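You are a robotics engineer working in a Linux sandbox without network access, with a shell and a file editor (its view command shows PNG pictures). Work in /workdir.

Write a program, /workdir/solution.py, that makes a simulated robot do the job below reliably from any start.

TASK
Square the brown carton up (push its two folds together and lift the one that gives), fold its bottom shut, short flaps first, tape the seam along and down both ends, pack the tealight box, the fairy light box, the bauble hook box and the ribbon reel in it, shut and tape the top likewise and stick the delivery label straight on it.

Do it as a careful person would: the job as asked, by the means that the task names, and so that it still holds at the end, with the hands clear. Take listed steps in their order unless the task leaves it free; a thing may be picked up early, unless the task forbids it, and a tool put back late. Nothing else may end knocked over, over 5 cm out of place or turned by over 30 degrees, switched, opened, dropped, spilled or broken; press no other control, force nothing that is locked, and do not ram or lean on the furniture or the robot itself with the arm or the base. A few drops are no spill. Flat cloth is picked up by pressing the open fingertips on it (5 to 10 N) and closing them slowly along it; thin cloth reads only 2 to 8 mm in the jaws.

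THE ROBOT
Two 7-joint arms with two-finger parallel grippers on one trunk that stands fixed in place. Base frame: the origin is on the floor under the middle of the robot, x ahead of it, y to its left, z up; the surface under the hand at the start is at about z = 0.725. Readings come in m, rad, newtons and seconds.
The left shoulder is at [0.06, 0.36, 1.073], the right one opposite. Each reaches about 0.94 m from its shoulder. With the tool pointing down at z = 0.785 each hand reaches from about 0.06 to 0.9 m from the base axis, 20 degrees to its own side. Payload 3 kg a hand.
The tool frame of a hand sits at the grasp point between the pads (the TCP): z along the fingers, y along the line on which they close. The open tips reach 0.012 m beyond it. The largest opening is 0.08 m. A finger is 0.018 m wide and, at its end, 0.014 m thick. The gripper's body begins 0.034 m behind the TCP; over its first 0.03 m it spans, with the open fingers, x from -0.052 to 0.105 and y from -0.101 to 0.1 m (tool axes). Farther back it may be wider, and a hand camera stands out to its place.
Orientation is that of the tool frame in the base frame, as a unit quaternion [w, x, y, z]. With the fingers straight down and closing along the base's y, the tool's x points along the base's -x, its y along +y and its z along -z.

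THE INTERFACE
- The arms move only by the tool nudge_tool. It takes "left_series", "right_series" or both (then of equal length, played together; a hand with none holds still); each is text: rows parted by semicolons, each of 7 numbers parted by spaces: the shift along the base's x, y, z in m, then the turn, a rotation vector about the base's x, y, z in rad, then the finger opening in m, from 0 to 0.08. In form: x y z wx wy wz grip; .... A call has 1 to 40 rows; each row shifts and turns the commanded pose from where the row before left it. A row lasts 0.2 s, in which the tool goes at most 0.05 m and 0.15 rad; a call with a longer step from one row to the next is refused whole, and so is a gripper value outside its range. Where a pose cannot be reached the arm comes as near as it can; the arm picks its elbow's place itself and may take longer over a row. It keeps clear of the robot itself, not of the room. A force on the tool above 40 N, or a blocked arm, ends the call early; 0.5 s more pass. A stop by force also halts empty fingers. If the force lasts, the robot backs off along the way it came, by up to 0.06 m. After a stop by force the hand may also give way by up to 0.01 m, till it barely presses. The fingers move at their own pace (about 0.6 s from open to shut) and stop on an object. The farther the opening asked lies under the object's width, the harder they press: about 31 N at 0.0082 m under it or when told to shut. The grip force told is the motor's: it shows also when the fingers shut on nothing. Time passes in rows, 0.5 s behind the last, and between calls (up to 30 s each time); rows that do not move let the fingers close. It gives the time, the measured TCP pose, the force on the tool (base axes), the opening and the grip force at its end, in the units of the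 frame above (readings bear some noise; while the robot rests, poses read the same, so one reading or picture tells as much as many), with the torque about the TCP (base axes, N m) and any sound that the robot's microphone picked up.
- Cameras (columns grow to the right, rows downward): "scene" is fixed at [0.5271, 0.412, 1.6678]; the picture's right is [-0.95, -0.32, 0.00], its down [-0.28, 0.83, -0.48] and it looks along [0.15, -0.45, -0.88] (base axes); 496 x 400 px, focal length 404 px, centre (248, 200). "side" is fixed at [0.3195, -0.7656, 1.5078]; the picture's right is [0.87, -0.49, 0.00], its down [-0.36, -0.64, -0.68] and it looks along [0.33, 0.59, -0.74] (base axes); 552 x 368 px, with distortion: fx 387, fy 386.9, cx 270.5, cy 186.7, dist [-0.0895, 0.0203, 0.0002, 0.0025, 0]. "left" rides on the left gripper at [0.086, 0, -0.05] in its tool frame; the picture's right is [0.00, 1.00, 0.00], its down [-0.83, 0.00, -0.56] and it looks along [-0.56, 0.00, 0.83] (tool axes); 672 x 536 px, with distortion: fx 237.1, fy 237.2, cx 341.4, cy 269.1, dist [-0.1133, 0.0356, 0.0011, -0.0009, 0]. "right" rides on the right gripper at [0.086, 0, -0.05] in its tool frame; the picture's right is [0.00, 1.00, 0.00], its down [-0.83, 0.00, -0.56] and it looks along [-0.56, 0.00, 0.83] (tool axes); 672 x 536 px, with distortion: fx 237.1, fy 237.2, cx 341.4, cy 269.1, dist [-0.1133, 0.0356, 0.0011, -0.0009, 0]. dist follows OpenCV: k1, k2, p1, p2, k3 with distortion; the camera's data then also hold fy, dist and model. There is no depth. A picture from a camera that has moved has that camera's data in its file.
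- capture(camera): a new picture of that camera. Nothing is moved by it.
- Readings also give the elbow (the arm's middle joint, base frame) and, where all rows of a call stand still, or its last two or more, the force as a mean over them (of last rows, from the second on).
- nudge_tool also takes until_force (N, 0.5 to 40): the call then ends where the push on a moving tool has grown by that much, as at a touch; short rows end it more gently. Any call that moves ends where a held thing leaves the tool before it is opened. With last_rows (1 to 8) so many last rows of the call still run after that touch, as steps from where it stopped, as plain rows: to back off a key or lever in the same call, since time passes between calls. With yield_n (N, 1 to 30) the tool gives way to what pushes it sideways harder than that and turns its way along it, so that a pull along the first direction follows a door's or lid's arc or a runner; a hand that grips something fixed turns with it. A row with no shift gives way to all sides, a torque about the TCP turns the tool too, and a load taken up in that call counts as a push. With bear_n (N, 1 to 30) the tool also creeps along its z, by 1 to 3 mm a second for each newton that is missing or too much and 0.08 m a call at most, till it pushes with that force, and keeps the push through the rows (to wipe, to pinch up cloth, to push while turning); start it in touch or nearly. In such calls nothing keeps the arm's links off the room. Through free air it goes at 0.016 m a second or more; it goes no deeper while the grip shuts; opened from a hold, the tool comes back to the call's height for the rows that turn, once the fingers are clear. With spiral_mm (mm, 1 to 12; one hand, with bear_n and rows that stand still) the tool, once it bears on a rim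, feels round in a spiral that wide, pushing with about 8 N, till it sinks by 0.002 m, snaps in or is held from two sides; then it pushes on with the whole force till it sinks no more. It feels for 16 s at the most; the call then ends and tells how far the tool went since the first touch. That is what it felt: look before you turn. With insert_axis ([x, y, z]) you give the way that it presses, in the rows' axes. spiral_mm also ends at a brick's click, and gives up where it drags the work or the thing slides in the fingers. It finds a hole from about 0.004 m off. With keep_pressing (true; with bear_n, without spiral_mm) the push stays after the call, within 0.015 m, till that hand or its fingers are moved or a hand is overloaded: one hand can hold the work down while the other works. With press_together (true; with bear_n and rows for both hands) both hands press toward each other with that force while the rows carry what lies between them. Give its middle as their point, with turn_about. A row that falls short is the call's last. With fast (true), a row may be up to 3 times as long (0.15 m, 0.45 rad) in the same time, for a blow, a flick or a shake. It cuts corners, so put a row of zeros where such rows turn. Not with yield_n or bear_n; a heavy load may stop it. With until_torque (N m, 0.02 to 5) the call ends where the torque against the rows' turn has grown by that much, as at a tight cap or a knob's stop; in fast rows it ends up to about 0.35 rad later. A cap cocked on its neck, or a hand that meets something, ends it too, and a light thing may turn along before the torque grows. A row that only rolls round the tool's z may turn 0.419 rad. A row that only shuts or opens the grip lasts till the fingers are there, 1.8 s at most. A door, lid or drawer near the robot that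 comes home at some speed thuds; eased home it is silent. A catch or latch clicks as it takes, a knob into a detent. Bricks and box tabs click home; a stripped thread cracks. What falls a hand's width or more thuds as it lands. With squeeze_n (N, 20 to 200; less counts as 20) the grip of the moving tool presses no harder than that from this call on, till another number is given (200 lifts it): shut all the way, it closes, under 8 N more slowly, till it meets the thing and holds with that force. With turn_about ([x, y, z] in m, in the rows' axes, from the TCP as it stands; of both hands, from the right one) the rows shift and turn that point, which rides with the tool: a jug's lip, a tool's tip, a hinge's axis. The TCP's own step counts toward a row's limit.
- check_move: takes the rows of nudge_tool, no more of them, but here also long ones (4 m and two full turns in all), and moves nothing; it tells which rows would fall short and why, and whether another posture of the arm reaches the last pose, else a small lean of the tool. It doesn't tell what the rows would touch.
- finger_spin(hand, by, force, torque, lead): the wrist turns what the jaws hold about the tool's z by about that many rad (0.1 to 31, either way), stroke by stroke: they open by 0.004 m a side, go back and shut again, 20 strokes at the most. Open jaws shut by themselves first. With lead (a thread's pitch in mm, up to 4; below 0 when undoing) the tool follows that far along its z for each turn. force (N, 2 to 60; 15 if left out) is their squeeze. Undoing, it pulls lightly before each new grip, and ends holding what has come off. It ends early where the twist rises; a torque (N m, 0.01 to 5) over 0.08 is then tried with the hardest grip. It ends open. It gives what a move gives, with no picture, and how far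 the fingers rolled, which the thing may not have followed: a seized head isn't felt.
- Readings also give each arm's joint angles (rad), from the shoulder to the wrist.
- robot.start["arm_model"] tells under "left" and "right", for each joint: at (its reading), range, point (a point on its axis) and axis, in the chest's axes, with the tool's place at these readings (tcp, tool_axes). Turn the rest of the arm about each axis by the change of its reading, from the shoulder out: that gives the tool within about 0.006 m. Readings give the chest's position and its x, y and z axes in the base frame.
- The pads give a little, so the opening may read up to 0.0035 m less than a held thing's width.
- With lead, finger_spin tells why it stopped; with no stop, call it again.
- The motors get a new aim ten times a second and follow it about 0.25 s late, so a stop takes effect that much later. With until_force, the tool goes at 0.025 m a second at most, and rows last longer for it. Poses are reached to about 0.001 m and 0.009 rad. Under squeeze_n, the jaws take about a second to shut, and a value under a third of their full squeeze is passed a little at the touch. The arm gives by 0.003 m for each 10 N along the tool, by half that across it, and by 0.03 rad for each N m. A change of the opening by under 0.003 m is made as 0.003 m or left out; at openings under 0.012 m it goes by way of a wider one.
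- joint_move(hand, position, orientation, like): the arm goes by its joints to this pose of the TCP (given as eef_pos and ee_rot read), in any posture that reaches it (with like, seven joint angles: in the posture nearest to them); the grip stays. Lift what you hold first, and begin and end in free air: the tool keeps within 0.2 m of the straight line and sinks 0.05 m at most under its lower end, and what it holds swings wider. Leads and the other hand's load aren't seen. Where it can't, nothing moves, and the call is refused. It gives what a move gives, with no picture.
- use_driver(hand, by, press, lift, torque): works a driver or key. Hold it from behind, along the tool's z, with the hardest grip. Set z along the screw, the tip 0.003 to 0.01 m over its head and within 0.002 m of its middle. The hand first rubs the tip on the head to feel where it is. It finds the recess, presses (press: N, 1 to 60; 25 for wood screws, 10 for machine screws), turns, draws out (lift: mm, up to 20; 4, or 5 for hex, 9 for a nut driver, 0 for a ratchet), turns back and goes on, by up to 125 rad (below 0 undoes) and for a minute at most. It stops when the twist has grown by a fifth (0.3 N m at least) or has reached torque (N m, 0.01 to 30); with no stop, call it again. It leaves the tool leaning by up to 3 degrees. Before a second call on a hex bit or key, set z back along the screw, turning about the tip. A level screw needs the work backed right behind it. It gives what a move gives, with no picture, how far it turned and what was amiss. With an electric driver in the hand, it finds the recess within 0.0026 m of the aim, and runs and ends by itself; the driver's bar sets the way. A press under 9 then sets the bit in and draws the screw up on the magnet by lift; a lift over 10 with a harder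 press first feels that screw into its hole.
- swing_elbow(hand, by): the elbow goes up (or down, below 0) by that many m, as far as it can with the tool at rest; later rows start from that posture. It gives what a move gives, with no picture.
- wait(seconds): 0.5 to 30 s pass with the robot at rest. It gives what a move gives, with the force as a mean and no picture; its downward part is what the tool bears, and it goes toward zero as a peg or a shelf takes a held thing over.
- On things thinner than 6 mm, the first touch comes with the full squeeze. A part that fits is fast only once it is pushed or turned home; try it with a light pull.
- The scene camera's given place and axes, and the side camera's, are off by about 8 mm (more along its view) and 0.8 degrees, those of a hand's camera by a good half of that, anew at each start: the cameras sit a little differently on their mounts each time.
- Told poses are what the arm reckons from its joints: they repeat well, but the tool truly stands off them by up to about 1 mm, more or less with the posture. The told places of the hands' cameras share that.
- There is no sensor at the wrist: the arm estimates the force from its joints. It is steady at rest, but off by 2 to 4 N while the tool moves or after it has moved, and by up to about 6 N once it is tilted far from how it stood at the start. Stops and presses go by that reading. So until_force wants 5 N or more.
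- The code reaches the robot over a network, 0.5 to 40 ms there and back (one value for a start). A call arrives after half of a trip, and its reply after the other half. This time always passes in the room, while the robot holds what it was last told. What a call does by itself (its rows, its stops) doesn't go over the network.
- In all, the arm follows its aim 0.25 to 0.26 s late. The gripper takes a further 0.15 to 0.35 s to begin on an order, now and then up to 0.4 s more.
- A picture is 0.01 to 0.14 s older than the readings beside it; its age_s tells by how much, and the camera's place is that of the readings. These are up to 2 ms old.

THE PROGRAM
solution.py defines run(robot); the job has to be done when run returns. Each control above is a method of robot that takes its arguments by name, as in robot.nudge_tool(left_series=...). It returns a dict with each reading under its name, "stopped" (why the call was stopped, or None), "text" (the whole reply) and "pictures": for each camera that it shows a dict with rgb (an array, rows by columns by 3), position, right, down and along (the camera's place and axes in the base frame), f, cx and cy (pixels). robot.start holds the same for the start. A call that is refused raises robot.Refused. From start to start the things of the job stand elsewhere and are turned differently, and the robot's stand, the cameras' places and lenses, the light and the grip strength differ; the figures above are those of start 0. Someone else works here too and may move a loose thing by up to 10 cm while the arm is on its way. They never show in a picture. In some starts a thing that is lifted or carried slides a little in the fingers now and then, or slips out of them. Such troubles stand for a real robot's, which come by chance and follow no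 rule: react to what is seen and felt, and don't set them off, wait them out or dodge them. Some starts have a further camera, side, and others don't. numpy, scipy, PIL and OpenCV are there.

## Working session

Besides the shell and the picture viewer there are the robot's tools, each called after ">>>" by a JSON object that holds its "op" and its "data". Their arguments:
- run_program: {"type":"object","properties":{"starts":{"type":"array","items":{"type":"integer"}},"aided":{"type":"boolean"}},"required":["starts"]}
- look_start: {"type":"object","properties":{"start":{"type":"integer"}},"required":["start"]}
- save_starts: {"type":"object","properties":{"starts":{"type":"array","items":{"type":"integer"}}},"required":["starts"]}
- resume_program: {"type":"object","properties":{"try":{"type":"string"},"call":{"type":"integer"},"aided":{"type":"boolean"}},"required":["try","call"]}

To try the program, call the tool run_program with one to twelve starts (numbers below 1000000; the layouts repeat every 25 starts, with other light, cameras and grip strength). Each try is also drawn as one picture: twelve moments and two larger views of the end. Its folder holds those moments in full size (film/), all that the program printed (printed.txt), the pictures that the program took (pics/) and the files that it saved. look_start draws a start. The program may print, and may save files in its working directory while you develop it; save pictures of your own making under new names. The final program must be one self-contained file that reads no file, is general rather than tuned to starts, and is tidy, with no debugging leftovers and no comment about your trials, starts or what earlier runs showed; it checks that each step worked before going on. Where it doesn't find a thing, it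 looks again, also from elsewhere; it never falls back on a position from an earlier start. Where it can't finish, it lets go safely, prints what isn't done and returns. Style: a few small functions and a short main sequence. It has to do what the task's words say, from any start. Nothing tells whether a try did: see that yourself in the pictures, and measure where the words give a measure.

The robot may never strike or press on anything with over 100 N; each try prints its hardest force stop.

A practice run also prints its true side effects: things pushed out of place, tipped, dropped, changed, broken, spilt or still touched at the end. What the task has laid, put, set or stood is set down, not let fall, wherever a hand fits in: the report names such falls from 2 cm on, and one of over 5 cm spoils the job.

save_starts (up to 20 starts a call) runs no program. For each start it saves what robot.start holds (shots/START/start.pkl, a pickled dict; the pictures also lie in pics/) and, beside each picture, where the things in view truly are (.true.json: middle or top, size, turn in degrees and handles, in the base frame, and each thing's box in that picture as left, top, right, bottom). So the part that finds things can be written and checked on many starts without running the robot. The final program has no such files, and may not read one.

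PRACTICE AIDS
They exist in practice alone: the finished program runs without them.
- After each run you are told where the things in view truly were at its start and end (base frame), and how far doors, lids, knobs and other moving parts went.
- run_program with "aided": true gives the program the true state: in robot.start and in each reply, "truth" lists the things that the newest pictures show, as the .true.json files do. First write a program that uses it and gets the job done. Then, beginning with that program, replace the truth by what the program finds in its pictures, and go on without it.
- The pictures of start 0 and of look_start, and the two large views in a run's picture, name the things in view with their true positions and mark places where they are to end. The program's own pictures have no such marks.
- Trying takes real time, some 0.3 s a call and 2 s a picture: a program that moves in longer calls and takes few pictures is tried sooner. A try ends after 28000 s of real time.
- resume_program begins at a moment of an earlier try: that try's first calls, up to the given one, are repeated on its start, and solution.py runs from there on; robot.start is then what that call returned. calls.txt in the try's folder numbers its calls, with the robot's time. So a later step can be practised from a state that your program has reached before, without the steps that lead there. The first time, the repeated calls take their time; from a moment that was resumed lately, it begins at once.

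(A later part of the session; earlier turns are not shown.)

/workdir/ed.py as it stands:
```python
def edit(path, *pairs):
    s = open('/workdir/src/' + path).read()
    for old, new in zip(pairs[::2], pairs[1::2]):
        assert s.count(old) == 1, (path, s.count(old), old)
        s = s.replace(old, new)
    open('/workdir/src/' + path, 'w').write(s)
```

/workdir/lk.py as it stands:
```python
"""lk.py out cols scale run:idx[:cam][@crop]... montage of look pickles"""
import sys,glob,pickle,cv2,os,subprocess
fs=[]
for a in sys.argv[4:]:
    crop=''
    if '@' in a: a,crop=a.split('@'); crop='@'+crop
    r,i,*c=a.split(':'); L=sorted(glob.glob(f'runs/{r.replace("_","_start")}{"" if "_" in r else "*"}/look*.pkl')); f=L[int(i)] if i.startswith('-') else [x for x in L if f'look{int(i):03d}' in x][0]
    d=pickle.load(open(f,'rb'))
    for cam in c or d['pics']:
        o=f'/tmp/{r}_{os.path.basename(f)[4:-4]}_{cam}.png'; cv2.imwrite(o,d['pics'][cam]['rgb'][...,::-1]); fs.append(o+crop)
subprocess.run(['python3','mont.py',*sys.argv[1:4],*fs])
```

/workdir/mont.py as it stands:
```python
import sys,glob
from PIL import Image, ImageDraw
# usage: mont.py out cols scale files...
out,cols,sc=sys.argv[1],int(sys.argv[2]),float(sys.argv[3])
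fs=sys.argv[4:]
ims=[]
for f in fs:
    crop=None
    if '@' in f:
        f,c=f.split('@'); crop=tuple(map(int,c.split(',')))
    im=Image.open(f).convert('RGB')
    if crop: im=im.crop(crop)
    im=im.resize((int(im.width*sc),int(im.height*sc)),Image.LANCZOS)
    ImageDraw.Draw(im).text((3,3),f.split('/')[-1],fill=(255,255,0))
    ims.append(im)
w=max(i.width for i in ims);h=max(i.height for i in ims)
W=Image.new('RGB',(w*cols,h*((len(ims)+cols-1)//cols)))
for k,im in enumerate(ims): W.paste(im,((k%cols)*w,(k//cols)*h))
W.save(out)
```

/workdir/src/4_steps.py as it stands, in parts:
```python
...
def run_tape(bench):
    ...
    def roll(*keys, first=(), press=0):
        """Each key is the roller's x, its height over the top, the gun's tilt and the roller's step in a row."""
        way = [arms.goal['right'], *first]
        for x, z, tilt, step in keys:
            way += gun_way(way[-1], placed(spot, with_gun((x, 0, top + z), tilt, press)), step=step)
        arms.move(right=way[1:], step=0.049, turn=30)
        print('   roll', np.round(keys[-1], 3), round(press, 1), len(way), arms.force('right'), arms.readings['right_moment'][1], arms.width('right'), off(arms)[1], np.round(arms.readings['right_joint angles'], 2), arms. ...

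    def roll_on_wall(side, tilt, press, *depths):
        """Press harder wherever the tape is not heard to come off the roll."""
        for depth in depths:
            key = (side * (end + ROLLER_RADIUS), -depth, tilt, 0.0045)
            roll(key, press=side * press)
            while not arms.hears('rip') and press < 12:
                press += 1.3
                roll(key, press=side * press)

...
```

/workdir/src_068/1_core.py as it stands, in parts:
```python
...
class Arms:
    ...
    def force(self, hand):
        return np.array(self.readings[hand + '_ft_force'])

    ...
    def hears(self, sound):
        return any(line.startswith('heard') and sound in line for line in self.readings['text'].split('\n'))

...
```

```bash
cd /workdir; for f in runs/068_start*/log.txt; do echo $f; grep -E "roll \[ ?-?0.126|taped" $f | sed -E 's/.*roll \[ *(-?[0-9.]+) +(-?[0-9.]+) +[^]]*\] (-?[0-9.]+) [0-9]+ \[ *(-?[0-9.]+) [^]]*\] [-0-9.]+ ([0-9.]+) .*\] ?(.*)/\2:\3:\4:\6/; s/heard: //; s/rip/R/g; s/, //g' | tr '\n' ' ' | sed 's/taped/\n/g' ; echo; done; python3 lk.py /tmp/a.png 2 1.2 068_168:40@130,60,560,400 068_169:$(ls runs/068_start169/look*is_taped* | sed -n 3p | sed -E 's/.*look0*([0-9]+)_.*/\1/')@130,60,560,400
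```

```text
runs/068_start164/log.txt
-0.046:4:8.:R -0.028:4:5.5:R -0.01:4:6.2:R -0.013:-5:-7.8: -0.013:-6.3:-7.3: -0.013:-7.6:-7.: -0.013:-8.9:-8.2: -0.013:-10.2:-9.7: -0.013:-11.5:-8.2: -0.013:-12.8:-8.8: -0.029:-12.8:-10.:R -0.045:-12.8:-10.9:R    
 [1. 1. 1.] [6163] -0.046:4:7.1:R -0.028:4:5.6:R -0.01:4:6.1:R -0.013:-5:-9.4:R -0.029:-5:-8.2:R -0.045:-5:-8.7:R    
 [1. 1. 1.] [8080] 
runs/068_start165/log.txt

runs/068_start166/log.txt
-0.046:4:7.1:R -0.028:4:7.3:R -0.01:4:5.5:R -0.013:-5:-5.6:R -0.029:-5:-5.9:R -0.045:-5:-4.9:R    
 [1. 1. 1.] [6162] -0.046:4:7.9:R -0.028:4:7.5:R -0.01:4:7.2:R -0.013:-5:-4.7:R -0.029:-5:-3.9:R -0.045:-5:-3.:R    
 [1. 1. 1.] [8080] 
runs/068_start167/log.txt
-0.046:4:8.7:R -0.028:4:5.:R -0.01:4:4.5:R -0.013:-5:-7.8:R -0.029:-5:-7.7:R -0.045:-5:-6.8:R    
 [1. 1. 1.] [6263] -0.046:4:6.4:R -0.028:4:5.9:R -0.01:4:5.3:R -0.013:-5:-8.3:R -0.029:-5:-6.7:R -0.045:-5:-5.7: -0.045:-6.3:-6.: -0.045:-7.6:-6.2: -0.045:-8.9:-6.4: -0.045:-10.2:-6.4: -0.045:-11.5:-6.9: -0.045:-12.8:-8.9:    
 [1. 1. 1.] [7580] 
runs/068_start168/log.txt
-0.046:4:1.7:R -0.028:4:1.6:R -0.01:4:0.7:R -0.013:-5:-15.1: -0.013:-6.3:-15.6: -0.013:-7.6:-15.3: -0.013:-8.9:-14.6: -0.013:-10.2:-15.2: -0.013:-11.5:-15.5: -0.013:-12.8:-14.4: -0.029:-12.8:-16.1:R -0.045:-12.8:-16.8:    
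 [1. 1. 1.] [4062] -0.046:4:2.7:R -0.028:4:1.7:R -0.01:4:1.4:R -0.013:-5:-14.1:R -0.029:-5:-15.:R -0.045:-5:-14.8:R    
 [1. 1. 1.] [8076] 
runs/068_start169/log.txt
-0.046:4:6.2:R -0.028:4:4.1:R -0.01:4:4.:R -0.013:-5:-8.3:R -0.029:-5:-8.7:R -0.045:-5:-8.9:R    
 [1. 1. 1.] [6061] -0.046:4:5.1:R -0.028:4:4.3:R -0.01:4:2.7:R -0.013:-5:-7.2:R -0.029:-5:-6.2:R -0.045:-5:-8.3:R    
 [1. 1. 1.] [8080] 
runs/068_start170/log.txt
-0.046:4:6.:R -0.028:4:5.8:R -0.01:4:5.9:R -0.013:-5:-8.8:R -0.029:-5:-9.9:R -0.045:-5:-7.3:R    
 [1. 1. 1.] [6162] -0.046:4:6.2:R -0.028:4:4.6:R -0.01:4:5.1:R -0.013:-5:-8.7:R -0.029:-5:-9.1:R -0.045:-5:-7.7: -0.045:-6.3:-9.6: -0.045:-7.6:-9.3: -0.045:-8.9:-10.6: -0.045:-10.2:-9.3: -0.045:-11.5:-8.5: -0.045:-12.8:-11.2:    
 [1. 1. 1.] [7680] 
runs/068_start171/log.txt
-0.046:4:10.5:R -0.028:4:7.6:R -0.01:4:8.7:R -0.013:-5:-8.1:R -0.029:-5:-8.4:R -0.045:-5:-6.2:R    
 [1. 1. 1.] [6062] -0.046:4:10.5:R -0.028:4:9.2:R -0.01:4:9.9:R -0.013:-5:-6.1:R -0.029:-5:-6.8:R -0.045:-5:-7.7:R    
 [1. 1. 1.] [8080] 
runs/068_start172/log.txt
-0.046:4:4.5:R -0.028:4:4.8:R -0.01:4:4.6:R -0.013:-5:-12.2: -0.013:-6.3:-11.6: -0.013:-7.6:-12.2: -0.013:-8.9:-12.8: -0.013:-10.2:-11.7: -0.013:-11.5:-11.: -0.013:-12.8:-11.8: -0.029:-12.8:-13.9:R -0.045:-12.8:-13.8:    
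 [1. 1. 1.] [5961] -0.046:4:6.:R -0.028:4:4.9:R -0.01:4:6.1:R -0.013:-5:-10.:R -0.029:-5:-10.2:R -0.045:-5:-10.2: -0.045:-6.3:-11.6: -0.045:-7.6:-13.3: -0.045:-8.9:-12.5: -0.045:-10.2:-11.7: -0.045:-11.5:-11.1: -0.045:-12.8:-11.6:    
 [1. 1. 1.] [7680] 
runs/068_start173/log.txt
-0.046:4:4.9:R -0.028:4:2.9: -0.028:5.3:3.5:R -0.01:5.3:3.3: -0.01:6.6:4.:R -0.013:-5:-4.2:R -0.029:-5:-3.:R -0.045:-5:-2.9:R    
 [1. 1. 1.] [6163] -0.046:4:5.3:R -0.028:4:3.5: -0.028:5.3:6.2:R -0.01:5.3:5.2:R -0.013:-5:-3.8:R -0.029:-5:-2.4:R -0.045:-5:-1.6:R    
 [1. 1. 1.] [8080] 
runs/068_start175/log.txt
-0.046:4:5.2:R -0.028:4:4.5:R -0.01:4:4.1:R -0.013:-5:-3.5:R -0.029:-5:-5.8:R -0.045:-5:-4.4:R    
 [1. 1. 1.] [6062] -0.046:4:5.3:R -0.028:4:3.8:R -0.01:4:3.9:R -0.013:-5:-4.5:R -0.029:-5:-4.5:R -0.045:-5:-3.9:R    
 [1. 1. 1.] [8080] 
runs/068_start176/log.txt
-0.046:4:6.:R -0.028:4:5.3: -0.028:5.3:6.7:R -0.01:5.3:5.3:R -0.013:-5:-2.5:R -0.029:-5:-2.4:R -0.045:-5:0.1:R    
 [1. 1. 1.] [6162] -0.046:4:6.5:R -0.028:4:5.:R -0.01:4:6.6:R -0.013:-5:-2.5:R -0.029:-5:-3.1:R -0.045:-5:-1.5:R    
 [1. 1. 1.] [8080] 
```

View /tmp/a.png

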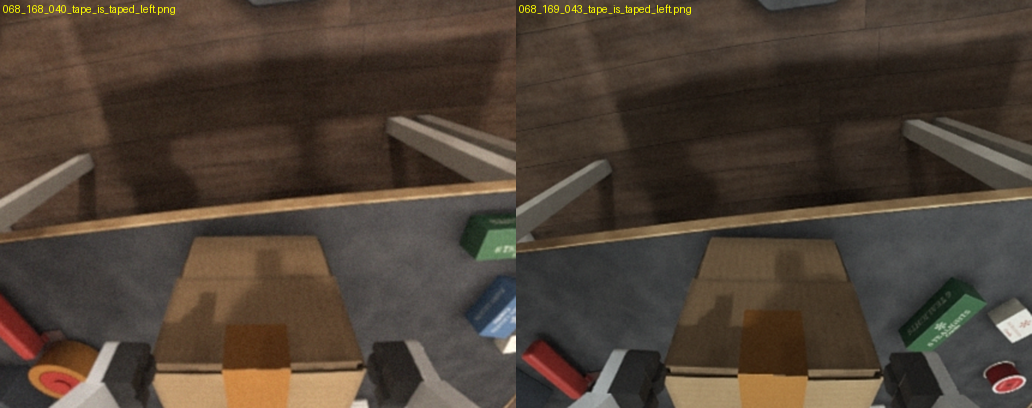

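```bash
cd /workdir; python3 - <<'E'
from ed import edit
edit('4_steps.py', "while not arms.hears('rip') and press < 12:", "while not arms.hears('rip') and press < 12 and side * arms.force('right')[0] < 9:",
 '"""Press harder wherever the tape is not heard to come off the roll."""', '"""Press harder wherever the roller bears lightly and the tape is not heard to come off the roll."""')
E
cp -r src src_076; ./mk.sh dev
```

```text
1923 solution.py
```

>>> {"op": "run_program", "data": {"starts": [177,178,179,180,181,182,183,184,185,186,187,188], "aided": true}}

```text
start 177: the program ran to its end; ended at 846 s after 417 calls; force stops 0; side effects: none; picture: runs/076_start177/film.png
truly, at the start (base frame, m): brown carton middle [0.69, -0.105, 0.727], turned -98.0 degrees; tealight box middle [0.64, 0.237, 0.743], turned -108.0 degrees; brown carton inside top [0.646, -0.099, 0.803], turned -98.0 degrees; fairy light box middle [0.7, 0.086, 0.745], turned -83.0 degrees; bauble hook box middle [0.887, 0.189, 0.737], turned -109.0 degrees; ribbon reel middle [0.778, 0.098, 0.74], turned -10.0 degrees; delivery label middle [0.763, -0.645, 0.8], turned -84.0 degrees; brown carton back bottom flap middle [0.581, -0.241, 0.736], turned to 0.0 degrees (shut 90.0, open 0.0); brown carton back wall middle [0.669, -0.253, 0.736], turned to 178.0 degrees (shut 90.0, open 0.0); brown carton front bottom flap middle [0.602, -0.092, 0.727], turned to 0.0 degrees (shut 90.0, open 0.0); brown carton left bottom flap middle [0.61, -0.058, 0.733], turned to 0.0 degrees (shut 90.0, open 0.0); brown carton left wall middle [0.695, -0.07, 0.733], turned to 2.0 degrees (shut 90.0, open 0.0); brown carton back top flap middle [0.757, -0.265, 0.736], turned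 to 0.0 degrees (shut 90.0, open 0.0); brown carton front top flap middle [0.778, -0.117, 0.727], turned to 0.0 degrees (shut 90.0, open 0.0); brown carton left top flap middle [0.779, -0.082, 0.733], turned to 0.0 degrees (shut 90.0, open 0.0)
truly, at the end (base frame, m): brown carton middle [0.651, -0.059, 0.777], turned -9.0 degrees; tealight box middle [0.669, -0.14, 0.749], turned -103.0 degrees; fairy light box middle [0.608, -0.134, 0.752], turned 86.0 degrees; bauble hook box middle [0.649, -0.1, 0.781], turned -97.0 degrees; ribbon reel middle [0.638, -0.169, 0.784], turned -9.0 degrees; delivery label middle [0.628, -0.103, 0.83], turned -98.0 degrees; label feeder middle [0.789, -0.642, 0.762], turned -84.0 degrees; red tape gun middle [0.856, -0.431, 0.754], turned -7.0 degrees; brown carton back top flap middle [0.637, -0.174, 0.828], turned to 90.0 degrees (shut 90.0, open 0.0); brown carton back wall middle [0.631, -0.212, 0.777], turned to 91.2 degrees (shut 90.0, open 0.0); wooden gift tray middle [0.706, 0.64, 0.74], turned -90.0 degrees; brown carton right top flap middle [0.714, -0.147, 0.824], turned to 89.9 degrees (shut 90.0, open 0.0); brown carton left top flap middle [0.568, -0.124, 0.824], turned to 89.9 degrees (shut 90.0, open 0.0)
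truly, parts that move: brown carton back bottom flap turns from 90 (shut) to 0 (open) degrees: 0 at the start, -98.4 to 90.3 on the way, 90 at the end; brown carton back wall turns from 90 (shut) to 0 (open) degrees: 178 at the start, 45 to 178 on the way, 91.2 at the end; brown carton front bottom flap turns from 90 (shut) to 0 (open) degrees: 0 at the start, -99.4 to 90.3 on the way, 90 at the end; brown carton left bottom flap turns from 90 (shut) to 0 (open) degrees: 0 at the start, 0 to 105.1 on the way, 89.7 at the end; brown carton left wall turns from 90 (shut) to 0 (open) degrees: 2 at the start, 2 to 135 on the way, 88.8 at the end; brown carton back top flap turns from 90 (shut) to 0 (open) degrees: 0 at the start, -99.2 to 90.3 on the way, 90 at the end; brown carton front top flap turns from 90 (shut) to 0 (open) degrees: 0 at the start, -99.7 to 90.4 on the way, 90.2 at the end; brown carton left top flap turns from 90 (shut) to 0 (open) degrees: 0 at the start, -85.6 to 102.9 on the way, 89.9 at the end

start 178: the program ran to its end; ended at 901 s after 458 calls; force stops 0; side effects: none; picture: runs/076_start178/film.png
truly, at the start (base frame, m): brown carton middle [0.701, -0.02, 0.727], turned -90.0 degrees; tealight box middle [0.547, 0.248, 0.743], turned 84.0 degrees; brown carton inside top [0.656, -0.02, 0.803], turned -90.0 degrees; fairy light box middle [0.773, 0.154, 0.745], turned -94.0 degrees; bauble hook box middle [0.855, 0.222, 0.737], turned -100.0 degrees; ribbon reel middle [0.708, 0.301, 0.74], turned -17.0 degrees; delivery label middle [0.801, -0.545, 0.8], turned -90.0 degrees; brown carton back bottom flap middle [0.612, -0.17, 0.736], turned to 0.0 degrees (shut 90.0, open 0.0); brown carton right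 bottom flap middle [0.616, -0.205, 0.729], turned to -0.0 degrees (shut 90.0, open 0.0); brown carton back wall middle [0.701, -0.17, 0.736], turned to 178.0 degrees (shut 90.0, open 0.0); brown carton front bottom flap middle [0.612, -0.02, 0.727], turned to 0.0 degrees (shut 90.0, open 0.0); brown carton left bottom flap middle [0.616, 0.015, 0.733], turned to 0.0 degrees (shut 90.0, open 0.0); brown carton right wall middle [0.701, -0.205, 0.729], turned to 2.0 degrees (shut 90.0, open 0.0); brown carton left wall middle [0.701, 0.015, 0.733], turned to 2.0 degrees (shut 90.0, open 0.0); brown carton back top flap middle [0.79, -0.17, 0.736], turned to 0.0 degrees (shut 90.0, open 0.0); red tape gun middle [0.725, -0.383, 0.754], turned 5.0 degrees
truly, at the end (base frame, m): brown carton middle [0.651, -0.062, 0.777], turned -8.0 degrees; tealight box middle [0.668, -0.142, 0.749], turned 77.0 degrees; brown carton inside top [0.641, -0.138, 0.733], turned -8.0 degrees; fairy light box middle [0.61, -0.143, 0.757], turned 84.0 degrees; bauble hook box middle [0.654, -0.105, 0.786], turned 84.0 degrees; ribbon reel middle [0.644, -0.173, 0.79], turned 71.0 degrees; delivery label middle [0.625, -0.107, 0.83], turned -98.0 degrees; red tape gun middle [0.726, -0.382, 0.754], turned 5.0 degrees; label feeder middle [0.827, -0.545, 0.762], turned -90.0 degrees; brown carton back top flap middle [0.638, -0.177, 0.828], turned to 90.0 degrees (shut 90.0, open 0.0); brown carton back wall middle [0.632, -0.215, 0.777], turned to 91.0 degrees (shut 90.0, open 0.0); brown carton right top flap middle [0.715, -0.149, 0.824], turned to 89.9 degrees (shut 90.0, open 0.0); brown carton left top flap middle [0.569, -0.128, 0.824], turned to 89.9 degrees (shut 90.0, open 0.0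)
truly, parts that move: brown carton back bottom flap turns from 90 (shut) to 0 (open) degrees: 0 at the start, -99 to 90.3 on the way, 90 at the end; brown carton right bottom flap turns from 90 (shut) to 0 (open) degrees: -0 at the start, -0 to 104.4 on the way, 89.7 at the end; brown carton back wall turns from 90 (shut) to 0 (open) degrees: 178 at the start, 45 to 178 on the way, 91 at the end; brown carton front bottom flap turns from 90 (shut) to 0 (open) degrees: 0 at the start, -99.5 to 90.3 on the way, 90 at the end; brown carton left bottom flap turns from 90 (shut) to 0 (open) degrees: 0 at the start, 0 to 104.4 on the way, 89.7 at the end; brown carton right wall turns from 90 (shut) to 0 (open) degrees: 2 at the start, 2 to 135 on the way, 89 at the end; brown carton left wall turns from 90 (shut) to 0 (open) degrees: 2 at the start, 2 to 135 on the way, 89 at the end; brown carton back top flap turns from 90 (shut) to 0 (open) degrees: 0 at the start, -100.3 to 90.3 on the way, 90 at the end
Trouble: a thing has slipped from the hand

start 179: the program ran to its end; ended at 862 s after 437 calls; force stops 0; side effects: none; picture: runs/076_start179/film.png
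truly, at the start (base frame, m): brown carton middle [0.653, -0.114, 0.727], turned -96.0 degrees; tealight box middle [0.686, 0.087, 0.743], turned 111.0 degrees; brown carton inside top [0.608, -0.11, 0.803], turned -96.0 degrees; fairy light box middle [0.709, 0.247, 0.745], turned 48.0 degrees; bauble hook box middle [0.9, 0.131, 0.737], turned -139.0 degrees; ribbon reel middle [0.927, 0.247, 0.74], turned -41.0 degrees; delivery label middle [0.877, -0.644, 0.8], turned -104.0 degrees; brown carton back bottom flap middle [0.55, -0.255, 0.736], turned to 0.0 degrees (shut 90.0, open 0.0); brown carton back wall middle [0.638, -0.264, 0.736], turned to 178.0 degrees (shut 90.0, open 0.0); brown carton front bottom flap middle [0.564, -0.106, 0.727], turned to 0.0 degrees (shut 90.0, open 0.0); brown carton left bottom flap middle [0.572, -0.071, 0.733], turned to 0.0 degrees (shut 90.0, open 0.0); brown carton back top flap middle [0.727, -0.272, 0.736], turned to 0.0 degrees (shut 90.0, open 0.0); brown carton left wall middle [0.656, -0.079, 0.733], turned to 2.0 degrees (shut 90.0, open 0.0); brown carton front top flap middle [0.741, -0.123, 0.727], turned to 0.0 degrees (shut 90.0, open 0.0); red tape gun middle [0.725, -0.478, 0.754], turned -4.0 degrees; brown carton left top flap middle [0.741, -0.088, 0.733], turned to 0.0 degrees (shut 90.0, open 0.0)
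truly, at the end (base frame, m): brown carton middle [0.65, -0.057, 0.777], turned -10.0 degrees; tealight box middle [0.666, -0.136, 0.749], turned -104.0 degrees; brown carton inside top [0.637, -0.132, 0.733], turned -10.0 degrees; fairy light box middle [0.607, -0.13, 0.752], turned 84.0 degrees; bauble hook box middle [0.651, -0.095, 0.781], turned -98.0 degrees; ribbon reel middle [0.635, -0.165, 0.784], turned 0.0 degrees; delivery label middle [0.625, -0.101, 0.83], turned -100.0 degrees; red tape gun middle [0.726, -0.477, 0.754], turned -4.0 degrees; brown carton back top flap middle [0.636, -0.171, 0.828], turned to 90.0 degrees (shut 90.0, open 0.0); wooden gift tray middle [0.706, 0.64, 0.74], turned -90.0 degrees; brown carton back wall middle [0.629, -0.209, 0.777], turned to 92.3 degrees (shut 90.0, open 0.0); label feeder middle [0.902, -0.65, 0.762], turned -104.0 degrees; brown carton right top flap middle [0.712, -0.147, 0.824], turned to 89.9 degrees (shut 90.0, open 0.0)
truly, parts that move: brown carton back bottom flap turns from 90 (shut) to 0 (open) degrees: 0 at the start, -99 to 90.3 on the way, 90 at the end; brown carton back wall turns from 90 (shut) to 0 (open) degrees: 178 at the start, 45 to 178 on the way, 92.3 at the end; brown carton front bottom flap turns from 90 (shut) to 0 (open) degrees: 0 at the start, -99.3 to 90.3 on the way, 90 at the end; brown carton left bottom flap turns from 90 (shut) to 0 (open) degrees: 0 at the start, 0 to 104.2 on the way, 89.7 at the end; brown carton back top flap turns from 90 (shut) to 0 (open) degrees: 0 at the start, -98.7 to 90.3 on the way, 90 at the end; brown carton left wall turns from 90 (shut) to 0 (open) degrees: 2 at the start, 2 to 135 on the way, 87.7 at the end; brown carton front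 top flap turns from 90 (shut) to 0 (open) degrees: 0 at the start, -98.8 to 90.3 on the way, 90.2 at the end; brown carton left top flap turns from 90 (shut) to 0 (open) degrees: 0 at the start, -83.9 to 100.5 on the way, 89.9 at the end

start 180: the program ran to its end; ended at 842 s after 411 calls; force stops 0; side effects: none; picture: runs/076_start180/film.png
truly, at the start (base frame, m): brown carton middle [0.699, 0.025, 0.727], turned -78.0 degrees; tealight box middle [0.911, 0.275, 0.743], turned -5.0 degrees; brown carton inside top [0.656, 0.016, 0.803], turned -78.0 degrees; fairy light box middle [0.671, 0.214, 0.745], turned 38.0 degrees; bauble hook box middle [0.881, 0.095, 0.737], turned -91.0 degrees; ribbon reel middle [0.808, 0.358, 0.74], turned 74.0 degrees; delivery label middle [0.719, -0.607, 0.8], turned -83.0 degrees; brown carton back bottom flap middle [0.645, -0.14, 0.736], turned to 0.0 degrees (shut 90.0, open 0.0); brown carton right bottom flap middle [0.656, -0.174, 0.729], turned to -0.0 degrees (shut 90.0, open 0.0); brown carton front bottom flap middle [0.612, 0.006, 0.727], turned to 0.0 degrees (shut 90.0, open 0.0); brown carton back wall middle [0.731, -0.121, 0.736], turned to 178.0 degrees (shut 90.0, open 0.0); brown carton left bottom flap middle [0.609, 0.041, 0.733], turned to 0.0 degrees (shut 90.0, open 0.0); brown carton left wall middle [0.692, 0.06, 0.733], turned to 2.0 degrees (shut 90.0, open 0.0); brown carton back top flap middle [0.818, -0.102, 0.736], turned to 0.0 degrees (shut 90.0, open 0.0); brown carton left top flap middle [0.775, 0.078, 0.733], turned to 0.0 degrees (shut 90.0, open 0.0); brown carton front top flap middle [0.786, 0.044, 0.727], turned to 0.0 degrees (shut 90.0, open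 0.0)
truly, at the end (base frame, m): brown carton middle [0.647, -0.061, 0.777], turned -9.0 degrees; tealight box middle [0.663, -0.138, 0.749], turned 76.0 degrees; fairy light box middle [0.603, -0.135, 0.752], turned 84.0 degrees; bauble hook box middle [0.642, -0.1, 0.781], turned 81.0 degrees; ribbon reel middle [0.631, -0.171, 0.784], turned -4.0 degrees; delivery label middle [0.622, -0.102, 0.83], turned -100.0 degrees; label feeder middle [0.745, -0.604, 0.762], turned -83.0 degrees; red tape gun middle [0.774, -0.407, 0.754], turned 10.0 degrees; brown carton back top flap middle [0.629, -0.175, 0.828], turned to 90.0 degrees (shut 90.0, open 0.0); brown carton back wall middle [0.623, -0.213, 0.777], turned to 90.2 degrees (shut 90.0, open 0.0); brown carton right top flap middle [0.708, -0.149, 0.824], turned to 89.9 degrees (shut 90.0, open 0.0); wooden gift tray middle [0.756, 0.69, 0.74], turned -90.0 degrees; brown carton left top flap middle [0.562, -0.125, 0.824], turned to 89.9 degrees (shut 90.0, open 0.0)
truly, parts that move: brown carton back bottom flap turns from 90 (shut) to 0 (open) degrees: 0 at the start, -99.8 to 90.3 on the way, 90 at the end; brown carton right bottom flap turns from 90 (shut) to 0 (open) degrees: -0 at the start, -0 to 103.4 on the way, 89.7 at the end; brown carton front bottom flap turns from 90 (shut) to 0 (open) degrees: 0 at the start, -98.5 to 90.3 on the way, 90 at the end; brown carton back wall turns from 90 (shut) to 0 (open) degrees: 178 at the start, 45 to 178 on the way, 90.2 at the end; brown carton left bottom flap turns from 90 (shut) to 0 (open) degrees: 0 at the start, 0 to 103.5 on the way, 89.7 at the end; brown carton left wall turns from 90 (shut) to 0 (open) degrees: 2 at the start, 2 to 135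 on the way, 89.8 at the end; brown carton back top flap turns from 90 (shut) to 0 (open) degrees: 0 at the start, -98.1 to 90.3 on the way, 90 at the end; brown carton left top flap turns from 90 (shut) to 0 (open) degrees: 0 at the start, -84.8 to 102.5 on the way, 89.9 at the end

start 181: the program ran to its end; ended at 875 s after 436 calls; force stops 0; side effects: none; picture: runs/076_start181/film.png
truly, at the start (base frame, m): brown carton middle [0.658, -0.133, 0.727], turned -73.0 degrees; tealight box middle [0.807, 0.057, 0.743], turned -30.0 degrees; brown carton inside top [0.615, -0.146, 0.803], turned -73.0 degrees; fairy light box middle [0.632, 0.069, 0.745], turned 159.0 degrees; bauble hook box middle [0.884, -0.114, 0.737], turned 89.0 degrees; ribbon reel middle [0.679, 0.211, 0.74], turned -162.0 degrees; delivery label middle [0.836, -0.655, 0.8], turned -124.0 degrees; brown carton back bottom flap middle [0.616, -0.302, 0.736], turned to 0.0 degrees (shut 90.0, open 0.0); brown carton front bottom flap middle [0.573, -0.159, 0.727], turned to 0.0 degrees (shut 90.0, open 0.0); brown carton back wall middle [0.701, -0.277, 0.736], turned to 178.0 degrees (shut 90.0, open 0.0); brown carton left bottom flap middle [0.566, -0.124, 0.733], turned to 0.0 degrees (shut 90.0, open 0.0); brown carton left wall middle [0.648, -0.099, 0.733], turned to 2.0 degrees (shut 90.0, open 0.0); red tape gun middle [0.74, -0.477, 0.754], turned 3.0 degrees; brown carton back top flap middle [0.786, -0.251, 0.736], turned to 0.0 degrees (shut 90.0, open 0.0); brown carton left top flap middle [0.729, -0.075, 0.733], turned to 0.0 degrees (shut 90.0, open 0.0); brown carton front top flap middle [0.743, -0.108, 0.727], turned to 0.0 degrees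 (shut 90.0, open 0.0)
truly, at the end (base frame, m): brown carton middle [0.653, -0.054, 0.777], turned -11.0 degrees; tealight box middle [0.671, -0.138, 0.749], turned 75.0 degrees; brown carton inside top [0.638, -0.129, 0.733], turned -11.0 degrees; fairy light box middle [0.608, -0.128, 0.752], turned 82.0 degrees; bauble hook box middle [0.649, -0.098, 0.781], turned 81.0 degrees; ribbon reel middle [0.635, -0.165, 0.784], turned -83.0 degrees; delivery label middle [0.628, -0.098, 0.83], turned -101.0 degrees; red tape gun middle [0.742, -0.476, 0.754], turned 3.0 degrees; wooden gift tray middle [0.706, 0.64, 0.74], turned -90.0 degrees; brown carton back top flap middle [0.636, -0.168, 0.828], turned to 90.0 degrees (shut 90.0, open 0.0); brown carton back wall middle [0.629, -0.206, 0.777], turned to 92.3 degrees (shut 90.0, open 0.0); label feeder middle [0.858, -0.669, 0.762], turned -124.0 degrees; brown carton right top flap middle [0.713, -0.145, 0.824], turned to 89.9 degrees (shut 90.0, open 0.0)
truly, parts that move: brown carton back bottom flap turns from 90 (shut) to 0 (open) degrees: 0 at the start, -99.5 to 90.3 on the way, 90 at the end; brown carton front bottom flap turns from 90 (shut) to 0 (open) degrees: 0 at the start, -98.9 to 90.3 on the way, 90 at the end; brown carton back wall turns from 90 (shut) to 0 (open) degrees: 178 at the start, 45 to 178 on the way, 92.3 at the end; brown carton left bottom flap turns from 90 (shut) to 0 (open) degrees: 0 at the start, 0 to 104.6 on the way, 89.7 at the end; brown carton left wall turns from 90 (shut) to 0 (open) degrees: 2 at the start, 2 to 135 on the way, 87.7 at the end; brown carton back top flap turns from 90 (shut) to 0 (open) degrees: 0 at the start, -99.7 to 90.3 on the way, 90 at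 the end; brown carton left top flap turns from 90 (shut) to 0 (open) degrees: 0 at the start, -84.7 to 102 on the way, 89.9 at the end; brown carton front top flap turns from 90 (shut) to 0 (open) degrees: 0 at the start, -98.1 to 90.3 on the way, 90.2 at the end

start 182: the program ran to its end; ended at 972 s after 477 calls; force stops 7, the hardest at 40 N; side effects: none; picture: runs/076_start182/film.png
truly, at the start (base frame, m): brown carton middle [0.693, -0.047, 0.727], turned -70.0 degrees; tealight box middle [0.677, 0.342, 0.743], turned 114.0 degrees; brown carton inside top [0.651, -0.062, 0.803], turned -70.0 degrees; fairy light box middle [0.749, 0.154, 0.745], turned -110.0 degrees; bauble hook box middle [0.631, 0.132, 0.737], turned -94.0 degrees; ribbon reel middle [0.909, 0.226, 0.74], turned -49.0 degrees; delivery label middle [0.878, -0.595, 0.8], turned -90.0 degrees; brown carton back bottom flap middle [0.659, -0.218, 0.736], turned to 0.0 degrees (shut 90.0, open 0.0); brown carton right bottom flap middle [0.675, -0.25, 0.729], turned to -0.0 degrees (shut 90.0, open 0.0); brown carton front bottom flap middle [0.609, -0.077, 0.727], turned to 0.0 degrees (shut 90.0, open 0.0); brown carton left bottom flap middle [0.601, -0.043, 0.733], turned to 0.0 degrees (shut 90.0, open 0.0); brown carton left wall middle [0.681, -0.014, 0.733], turned to 2.0 degrees (shut 90.0, open 0.0); brown carton left top flap middle [0.761, 0.014, 0.733], turned to 0.0 degrees (shut 90.0, open 0.0); brown carton back wall middle [0.743, -0.188, 0.736], turned to 178.0 degrees (shut 90.0, open 0.0); brown carton front top flap middle [0.776, -0.017, 0.727], turned to 0.0 degrees (shut 90.0, open 0.0)
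truly, at the end (base frame, m): brown carton middle [0.652, -0.063, 0.777], turned -9.0 degrees; tealight box middle [0.668, -0.145, 0.749], turned -103.0 degrees; brown carton inside top [0.64, -0.139, 0.733], turned -9.0 degrees; fairy light box middle [0.609, -0.139, 0.752], turned -93.0 degrees; bauble hook box middle [0.648, -0.102, 0.781], turned 82.0 degrees; ribbon reel middle [0.638, -0.172, 0.784], turned -143.0 degrees; delivery label middle [0.625, -0.105, 0.83], turned -99.0 degrees; red tape gun middle [0.77, -0.428, 0.754], turned -4.0 degrees; label feeder middle [0.904, -0.595, 0.762], turned -90.0 degrees; brown carton back wall middle [0.629, -0.215, 0.777], turned to 90.1 degrees (shut 90.0, open 0.0); brown carton back top flap middle [0.635, -0.177, 0.828], turned to 90.0 degrees (shut 90.0, open 0.0); brown carton right top flap middle [0.713, -0.15, 0.824], turned to 89.9 degrees (shut 90.0, open 0.0); brown carton right wall middle [0.751, -0.155, 0.777], turned to 89.9 degrees (shut 90.0, open 0.0); brown carton back bottom flap middle [0.635, -0.177, 0.727], turned to 90.0 degrees (shut 90.0, open 0.0); brown carton front top flap middle [0.646, -0.1, 0.828], turned to 90.2 degrees (shut 90.0, open 0.0); brown carton left top flap middle [0.567, -0.128, 0.824], turned to 89.9 degrees (shut 90.0, open 0.0)
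truly, parts that move: brown carton back bottom flap turns from 90 (shut) to 0 (open) degrees: 0 at the start, -100.7 to 90.3 on the way, 90 at the end; brown carton right bottom flap turns from 90 (shut) to 0 (open) degrees: -0 at the start, -0 to 103.1 on the way, 89.7 at the end; brown carton front bottom flap turns from 90 (shut) to 0 (open) degrees: 0 at the start, -99.2 to 90.4 on the way, 90 at the end; brown carton left bottom flap turns from 90 (shut) to 0 (open) degrees: 0 at the start, 0 to 105.7 on the way, 89.7 at the end; brown carton left wall turns from 90 (shut) to 0 (open) degrees: 2 at the start, 2 to 135 on the way, 89.9 at the end; brown carton left top flap turns from 90 (shut) to 0 (open) degrees: 0 at the start, -83.5 to 101.9 on the way, 89.9 at the end; brown carton back wall turns from 90 (shut) to 0 (open) degrees: 178 at the start, 45 to 178 on the way, 90.1 at the end; brown carton front top flap turns from 90 (shut) to 0 (open) degrees: 0 at the start, -98.1 to 90.3 on the way, 90.2 at the end
Trouble: stopped in row 5 (right hand): the force on the tool passed its limit at 40 N (the readings are from 
Trouble: stopped in row 5 (right hand): the force on the tool passed its limit at 40 N (the readings are from 
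Trouble: stopped in row 5 (right hand): the force on the tool passed its limit at 40 N (the readings are from 
Trouble: stopped in row 5 (right hand): the force on the tool passed its limit at 40 N (the readings are from 
Trouble: stopped in row 5 (right hand): the force on the tool passed its limit at 40 N (the readings are from 
Trouble: stopped in row 5 (right hand): the force on the tool passed its limit at 40 N (the readings are from 
Trouble: stopped in row 5 (right hand): the force on the tool passed its limit at 40 N (the readings are from

start 183: the program ran to its end; ended at 846 s after 427 calls; force stops 0; side effects: none; picture: runs/076_start183/film.png
truly, at the start (base frame, m): brown carton middle [0.662, -0.158, 0.727], turned -81.0 degrees; tealight box middle [0.634, 0.102, 0.743], turned 77.0 degrees; brown carton inside top [0.618, -0.165, 0.803], turned -81.0 degrees; fairy light box middle [0.684, 0.24, 0.745], turned 135.0 degrees; bauble hook box middle [0.868, 0.205, 0.737], turned 73.0 degrees; ribbon reel middle [0.802, 0.312, 0.74], turned 147.0 degrees; delivery label middle [0.698, -0.687, 0.8], turned -108.0 degrees; brown carton back bottom flap middle [0.598, -0.32, 0.736], turned to 0.0 degrees (shut 90.0, open 0.0); brown carton front bottom flap middle [0.574, -0.172, 0.727], turned to 0.0 degrees (shut 90.0, open 0.0); brown carton left bottom flap middle [0.572, -0.137, 0.733], turned to 0.0 degrees (shut 90.0, open 0.0); brown carton left wall middle [0.656, -0.123, 0.733], turned to 2.0 degrees (shut 90.0, open 0.0); brown carton back wall middle [0.685, -0.306, 0.736], turned to 178.0 degrees (shut 90.0, open 0.0); brown carton left top flap middle [0.74, -0.11, 0.733], turned to 0.0 degrees (shut 90.0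, open 0.0); brown carton front top flap middle [0.749, -0.144, 0.727], turned to 0.0 degrees (shut 90.0, open 0.0)
truly, at the end (base frame, m): brown carton middle [0.648, -0.061, 0.777], turned -8.0 degrees; tealight box middle [0.666, -0.139, 0.749], turned -103.0 degrees; brown carton inside top [0.638, -0.137, 0.733], turned -8.0 degrees; fairy light box middle [0.606, -0.136, 0.752], turned -93.0 degrees; bauble hook box middle [0.646, -0.102, 0.781], turned 83.0 degrees; ribbon reel middle [0.636, -0.172, 0.784], turned -124.0 degrees; delivery label middle [0.623, -0.105, 0.83], turned -98.0 degrees; red tape gun middle [0.794, -0.464, 0.754], turned 5.0 degrees; label feeder middle [0.723, -0.695, 0.762], turned -108.0 degrees; brown carton back top flap middle [0.634, -0.175, 0.828], turned to 90.0 degrees (shut 90.0, open 0.0); brown carton back wall middle [0.629, -0.213, 0.777], turned to 90.8 degrees (shut 90.0, open 0.0); wooden gift tray middle [0.706, 0.64, 0.74], turned -90.0 degrees; brown carton right top flap middle [0.712, -0.148, 0.824], turned to 89.9 degrees (shut 90.0, open 0.0); brown carton left top flap middle [0.566, -0.126, 0.824], turned to 89.9 degrees (shut 90.0, open 0.0)
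truly, parts that move: brown carton back bottom flap turns from 90 (shut) to 0 (open) degrees: 0 at the start, -98.8 to 90.3 on the way, 90 at the end; brown carton front bottom flap turns from 90 (shut) to 0 (open) degrees: 0 at the start, -99.2 to 90.4 on the way, 90 at the end; brown carton left bottom flap turns from 90 (shut) to 0 (open) degrees: 0 at the start, 0 to 104.3 on the way, 89.7 at the end; brown carton left wall turns from 90 (shut) to 0 (open) degrees: 2 at the start, 2 to 135 on the way, 89.2 at the end; brown carton back wall turns from 90 (shut) to 0 (open) degrees: 178 at the start, 45 to 178 on the way, 90.8 at the end; brown carton left top flap turns from 90 (shut) to 0 (open) degrees: 0 at the start, -84.6 to 103.1 on the way, 89.9 at the end; brown carton front top flap turns from 90 (shut) to 0 (open) degrees: 0 at the start, -99 to 90.3 on the way, 90.2 at the end; brown carton back top flap turns from 90 (shut) to 0 (open) degrees: 0 at the start, -99 to 90.3 on the way, 90 at the end
Trouble: the ribbon reel is not where it was

start 184: the program ran to its end; ended at 818 s after 403 calls; force stops 0; side effects: none; picture: runs/076_start184/film.png
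truly, at the start (base frame, m): brown carton middle [0.701, -0.12, 0.727], turned -90.0 degrees; tealight box middle [0.596, 0.233, 0.743], turned -2.0 degrees; brown carton inside top [0.656, -0.12, 0.803], turned -90.0 degrees; fairy light box middle [0.793, 0.208, 0.745], turned -32.0 degrees; bauble hook box middle [0.687, 0.152, 0.737], turned -144.0 degrees; ribbon reel middle [0.883, -0.035, 0.74], turned -20.0 degrees; delivery label middle [0.801, -0.645, 0.8], turned -90.0 degrees; brown carton back bottom flap middle [0.612, -0.27, 0.736], turned to 0.0 degrees (shut 90.0, open 0.0); brown carton back wall middle [0.701, -0.27, 0.736], turned to 178.0 degrees (shut 90.0, open 0.0); red tape gun middle [0.725, -0.483, 0.754], turned 5.0 degrees; brown carton left bottom flap middle [0.616, -0.085, 0.733], turned to 0.0 degrees (shut 90.0, open 0.0); brown carton left wall middle [0.701, -0.085, 0.733], turned to 2.0 degrees (shut 90.0, open 0.0); brown carton back top flap middle [0.79, -0.27, 0.736], turned to 0.0 degrees (shut 90.0, open 0.0); brown carton front bottom flap middle [0.612, -0.12, 0.727], turned to 0.0 degrees (shut 90.0, open 0.0); brown carton left top flap middle [0.786, -0.085, 0.733], turned to 0.0 degrees (shut 90.0, open 0.0); brown carton front top flap middle [0.79, -0.12, 0.727], turned to 0.0 degrees (shut 90.0, open 0.0)
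truly, at the end (base frame, m): brown carton middle [0.654, -0.057, 0.777], turned -8.0 degrees; tealight box middle [0.671, -0.136, 0.749], turned 78.0 degrees; brown carton inside top [0.643, -0.133, 0.733], turned -8.0 degrees; fairy light box middle [0.613, -0.134, 0.752], turned 87.0 degrees; bauble hook box middle [0.655, -0.096, 0.781], turned -97.0 degrees; delivery label middle [0.636, -0.104, 0.83], turned -98.0 degrees; red tape gun middle [0.734, -0.486, 0.754], turned 1.0 degrees; label feeder middle [0.827, -0.645, 0.762], turned -90.0 degrees; brown carton back top flap middle [0.64, -0.172, 0.828], turned to 90.0 degrees (shut 90.0, open 0.0); wooden gift tray middle [0.706, 0.64, 0.74], turned -90.0 degrees; brown carton back wall middle [0.635, -0.21, 0.777], turned to 91.0 degrees (shut 90.0, open 0.0); brown carton right top flap middle [0.717, -0.145, 0.824], turned to 89.9 degrees (shut 90.0, open 0.0); brown carton left top flap middle [0.572, -0.123, 0.824], turned to 89.9 degrees (shut 90.0, open 0.0)
truly, parts that move: brown carton back bottom flap turns from 90 (shut) to 0 (open) degrees: 0 at the start, -99.2 to 90.3 on the way, 90 at the end; brown carton back wall turns from 90 (shut) to 0 (open) degrees: 178 at the start, 45 to 178 on the way, 91 at the end; brown carton left bottom flap turns from 90 (shut) to 0 (open) degrees: 0 at the start, 0 to 104.9 on the way, 89.7 at the end; brown carton left wall turns from 90 (shut) to 0 (open) degrees: 2 at the start, 2 to 135 on the way, 89 at the end; brown carton back top flap turns from 90 (shut) to 0 (open) degrees: 0 at the start, -98.7 to 90.3 on the way, 90 at the end; brown carton front bottom flap turns from 90 (shut) to 0 (open) degrees: 0 at the start, -99.5 to 90.3 on the way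, 90 at the end; brown carton left top flap turns from 90 (shut) to 0 (open) degrees: 0 at the start, -84 to 103.7 on the way, 89.9 at the end; brown carton front top flap turns from 90 (shut) to 0 (open) degrees: 0 at the start, -99.5 to 90.4 on the way, 90.2 at the end

start 185: the program ran to its end; ended at 840 s after 409 calls; force stops 0; side effects: none; picture: runs/076_start185/film.png
truly, at the start (base frame, m): brown carton middle [0.701, -0.12, 0.727], turned -90.0 degrees; tealight box middle [0.582, 0.083, 0.743], turned -46.0 degrees; brown carton inside top [0.656, -0.12, 0.803], turned -90.0 degrees; fairy light box middle [0.77, 0.295, 0.745], turned 66.0 degrees; bauble hook box middle [0.895, -0.08, 0.737], turned 174.0 degrees; ribbon reel middle [0.888, 0.175, 0.74], turned 135.0 degrees; delivery label middle [0.801, -0.645, 0.8], turned -90.0 degrees; brown carton back bottom flap middle [0.612, -0.27, 0.736], turned to 0.0 degrees (shut 90.0, open 0.0); brown carton back wall middle [0.701, -0.27, 0.736], turned to 178.0 degrees (shut 90.0, open 0.0); brown carton front bottom flap middle [0.612, -0.12, 0.727], turned to 0.0 degrees (shut 90.0, open 0.0); brown carton left bottom flap middle [0.616, -0.085, 0.733], turned to 0.0 degrees (shut 90.0, open 0.0); brown carton left wall middle [0.701, -0.085, 0.733], turned to 2.0 degrees (shut 90.0, open 0.0); brown carton back top flap middle [0.79, -0.27, 0.736], turned to 0.0 degrees (shut 90.0, open 0.0); brown carton front top flap middle [0.79, -0.12, 0.727], turned to 0.0 degrees (shut 90.0, open 0.0); red tape gun middle [0.725, -0.483, 0.754], turned 5.0 degrees; brown carton left top flap middle [0.786, -0.085, 0.733], turned to 0.0 degrees (shut 90.0, open 0.0)
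truly, at the end (base frame, m): brown carton middle [0.646, -0.061, 0.777], turned -8.0 degrees; tealight box middle [0.664, -0.14, 0.749], turned 77.0 degrees; brown carton inside top [0.635, -0.137, 0.733], turned -8.0 degrees; bauble hook box middle [0.642, -0.1, 0.781], turned -98.0 degrees; ribbon reel middle [0.632, -0.171, 0.784], turned 58.0 degrees; delivery label middle [0.62, -0.104, 0.83], turned -98.0 degrees; red tape gun middle [0.727, -0.481, 0.754], turned 5.0 degrees; label feeder middle [0.827, -0.645, 0.762], turned -90.0 degrees; brown carton back top flap middle [0.63, -0.175, 0.828], turned to 90.0 degrees (shut 90.0, open 0.0); brown carton back wall middle [0.625, -0.213, 0.777], turned to 90.1 degrees (shut 90.0, open 0.0); wooden gift tray middle [0.706, 0.64, 0.74], turned -90.0 degrees; brown carton right top flap middle [0.708, -0.147, 0.824], turned to 89.9 degrees (shut 90.0, open 0.0); brown carton left top flap middle [0.562, -0.127, 0.824], turned to 89.9 degrees (shut 90.0, open 0.0)
truly, parts that move: brown carton back bottom flap turns from 90 (shut) to 0 (open) degrees: 0 at the start, -98.6 to 90.3 on the way, 90 at the end; brown carton back wall turns from 90 (shut) to 0 (open) degrees: 178 at the start, 45 to 178 on the way, 90.1 at the end; brown carton front bottom flap turns from 90 (shut) to 0 (open) degrees: 0 at the start, -99.3 to 90.3 on the way, 90 at the end; brown carton left bottom flap turns from 90 (shut) to 0 (open) degrees: 0 at the start, 0 to 104.1 on the way, 89.7 at the end; brown carton left wall turns from 90 (shut) to 0 (open) degrees: 2 at the start, 2 to 135 on the way, 89.9 at the end; brown carton back top flap turns from 90 (shut) to 0 (open) degrees: 0 at the start, -98.9 to 90.3 on the way,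 90 at the end; brown carton front top flap turns from 90 (shut) to 0 (open) degrees: 0 at the start, -99 to 90.3 on the way, 90.2 at the end; brown carton left top flap turns from 90 (shut) to 0 (open) degrees: 0 at the start, -84 to 100.1 on the way, 89.9 at the end

start 186: the program ran to its end; ended at 873 s after 438 calls; force stops 0; side effects: none; picture: runs/076_start186/film.png
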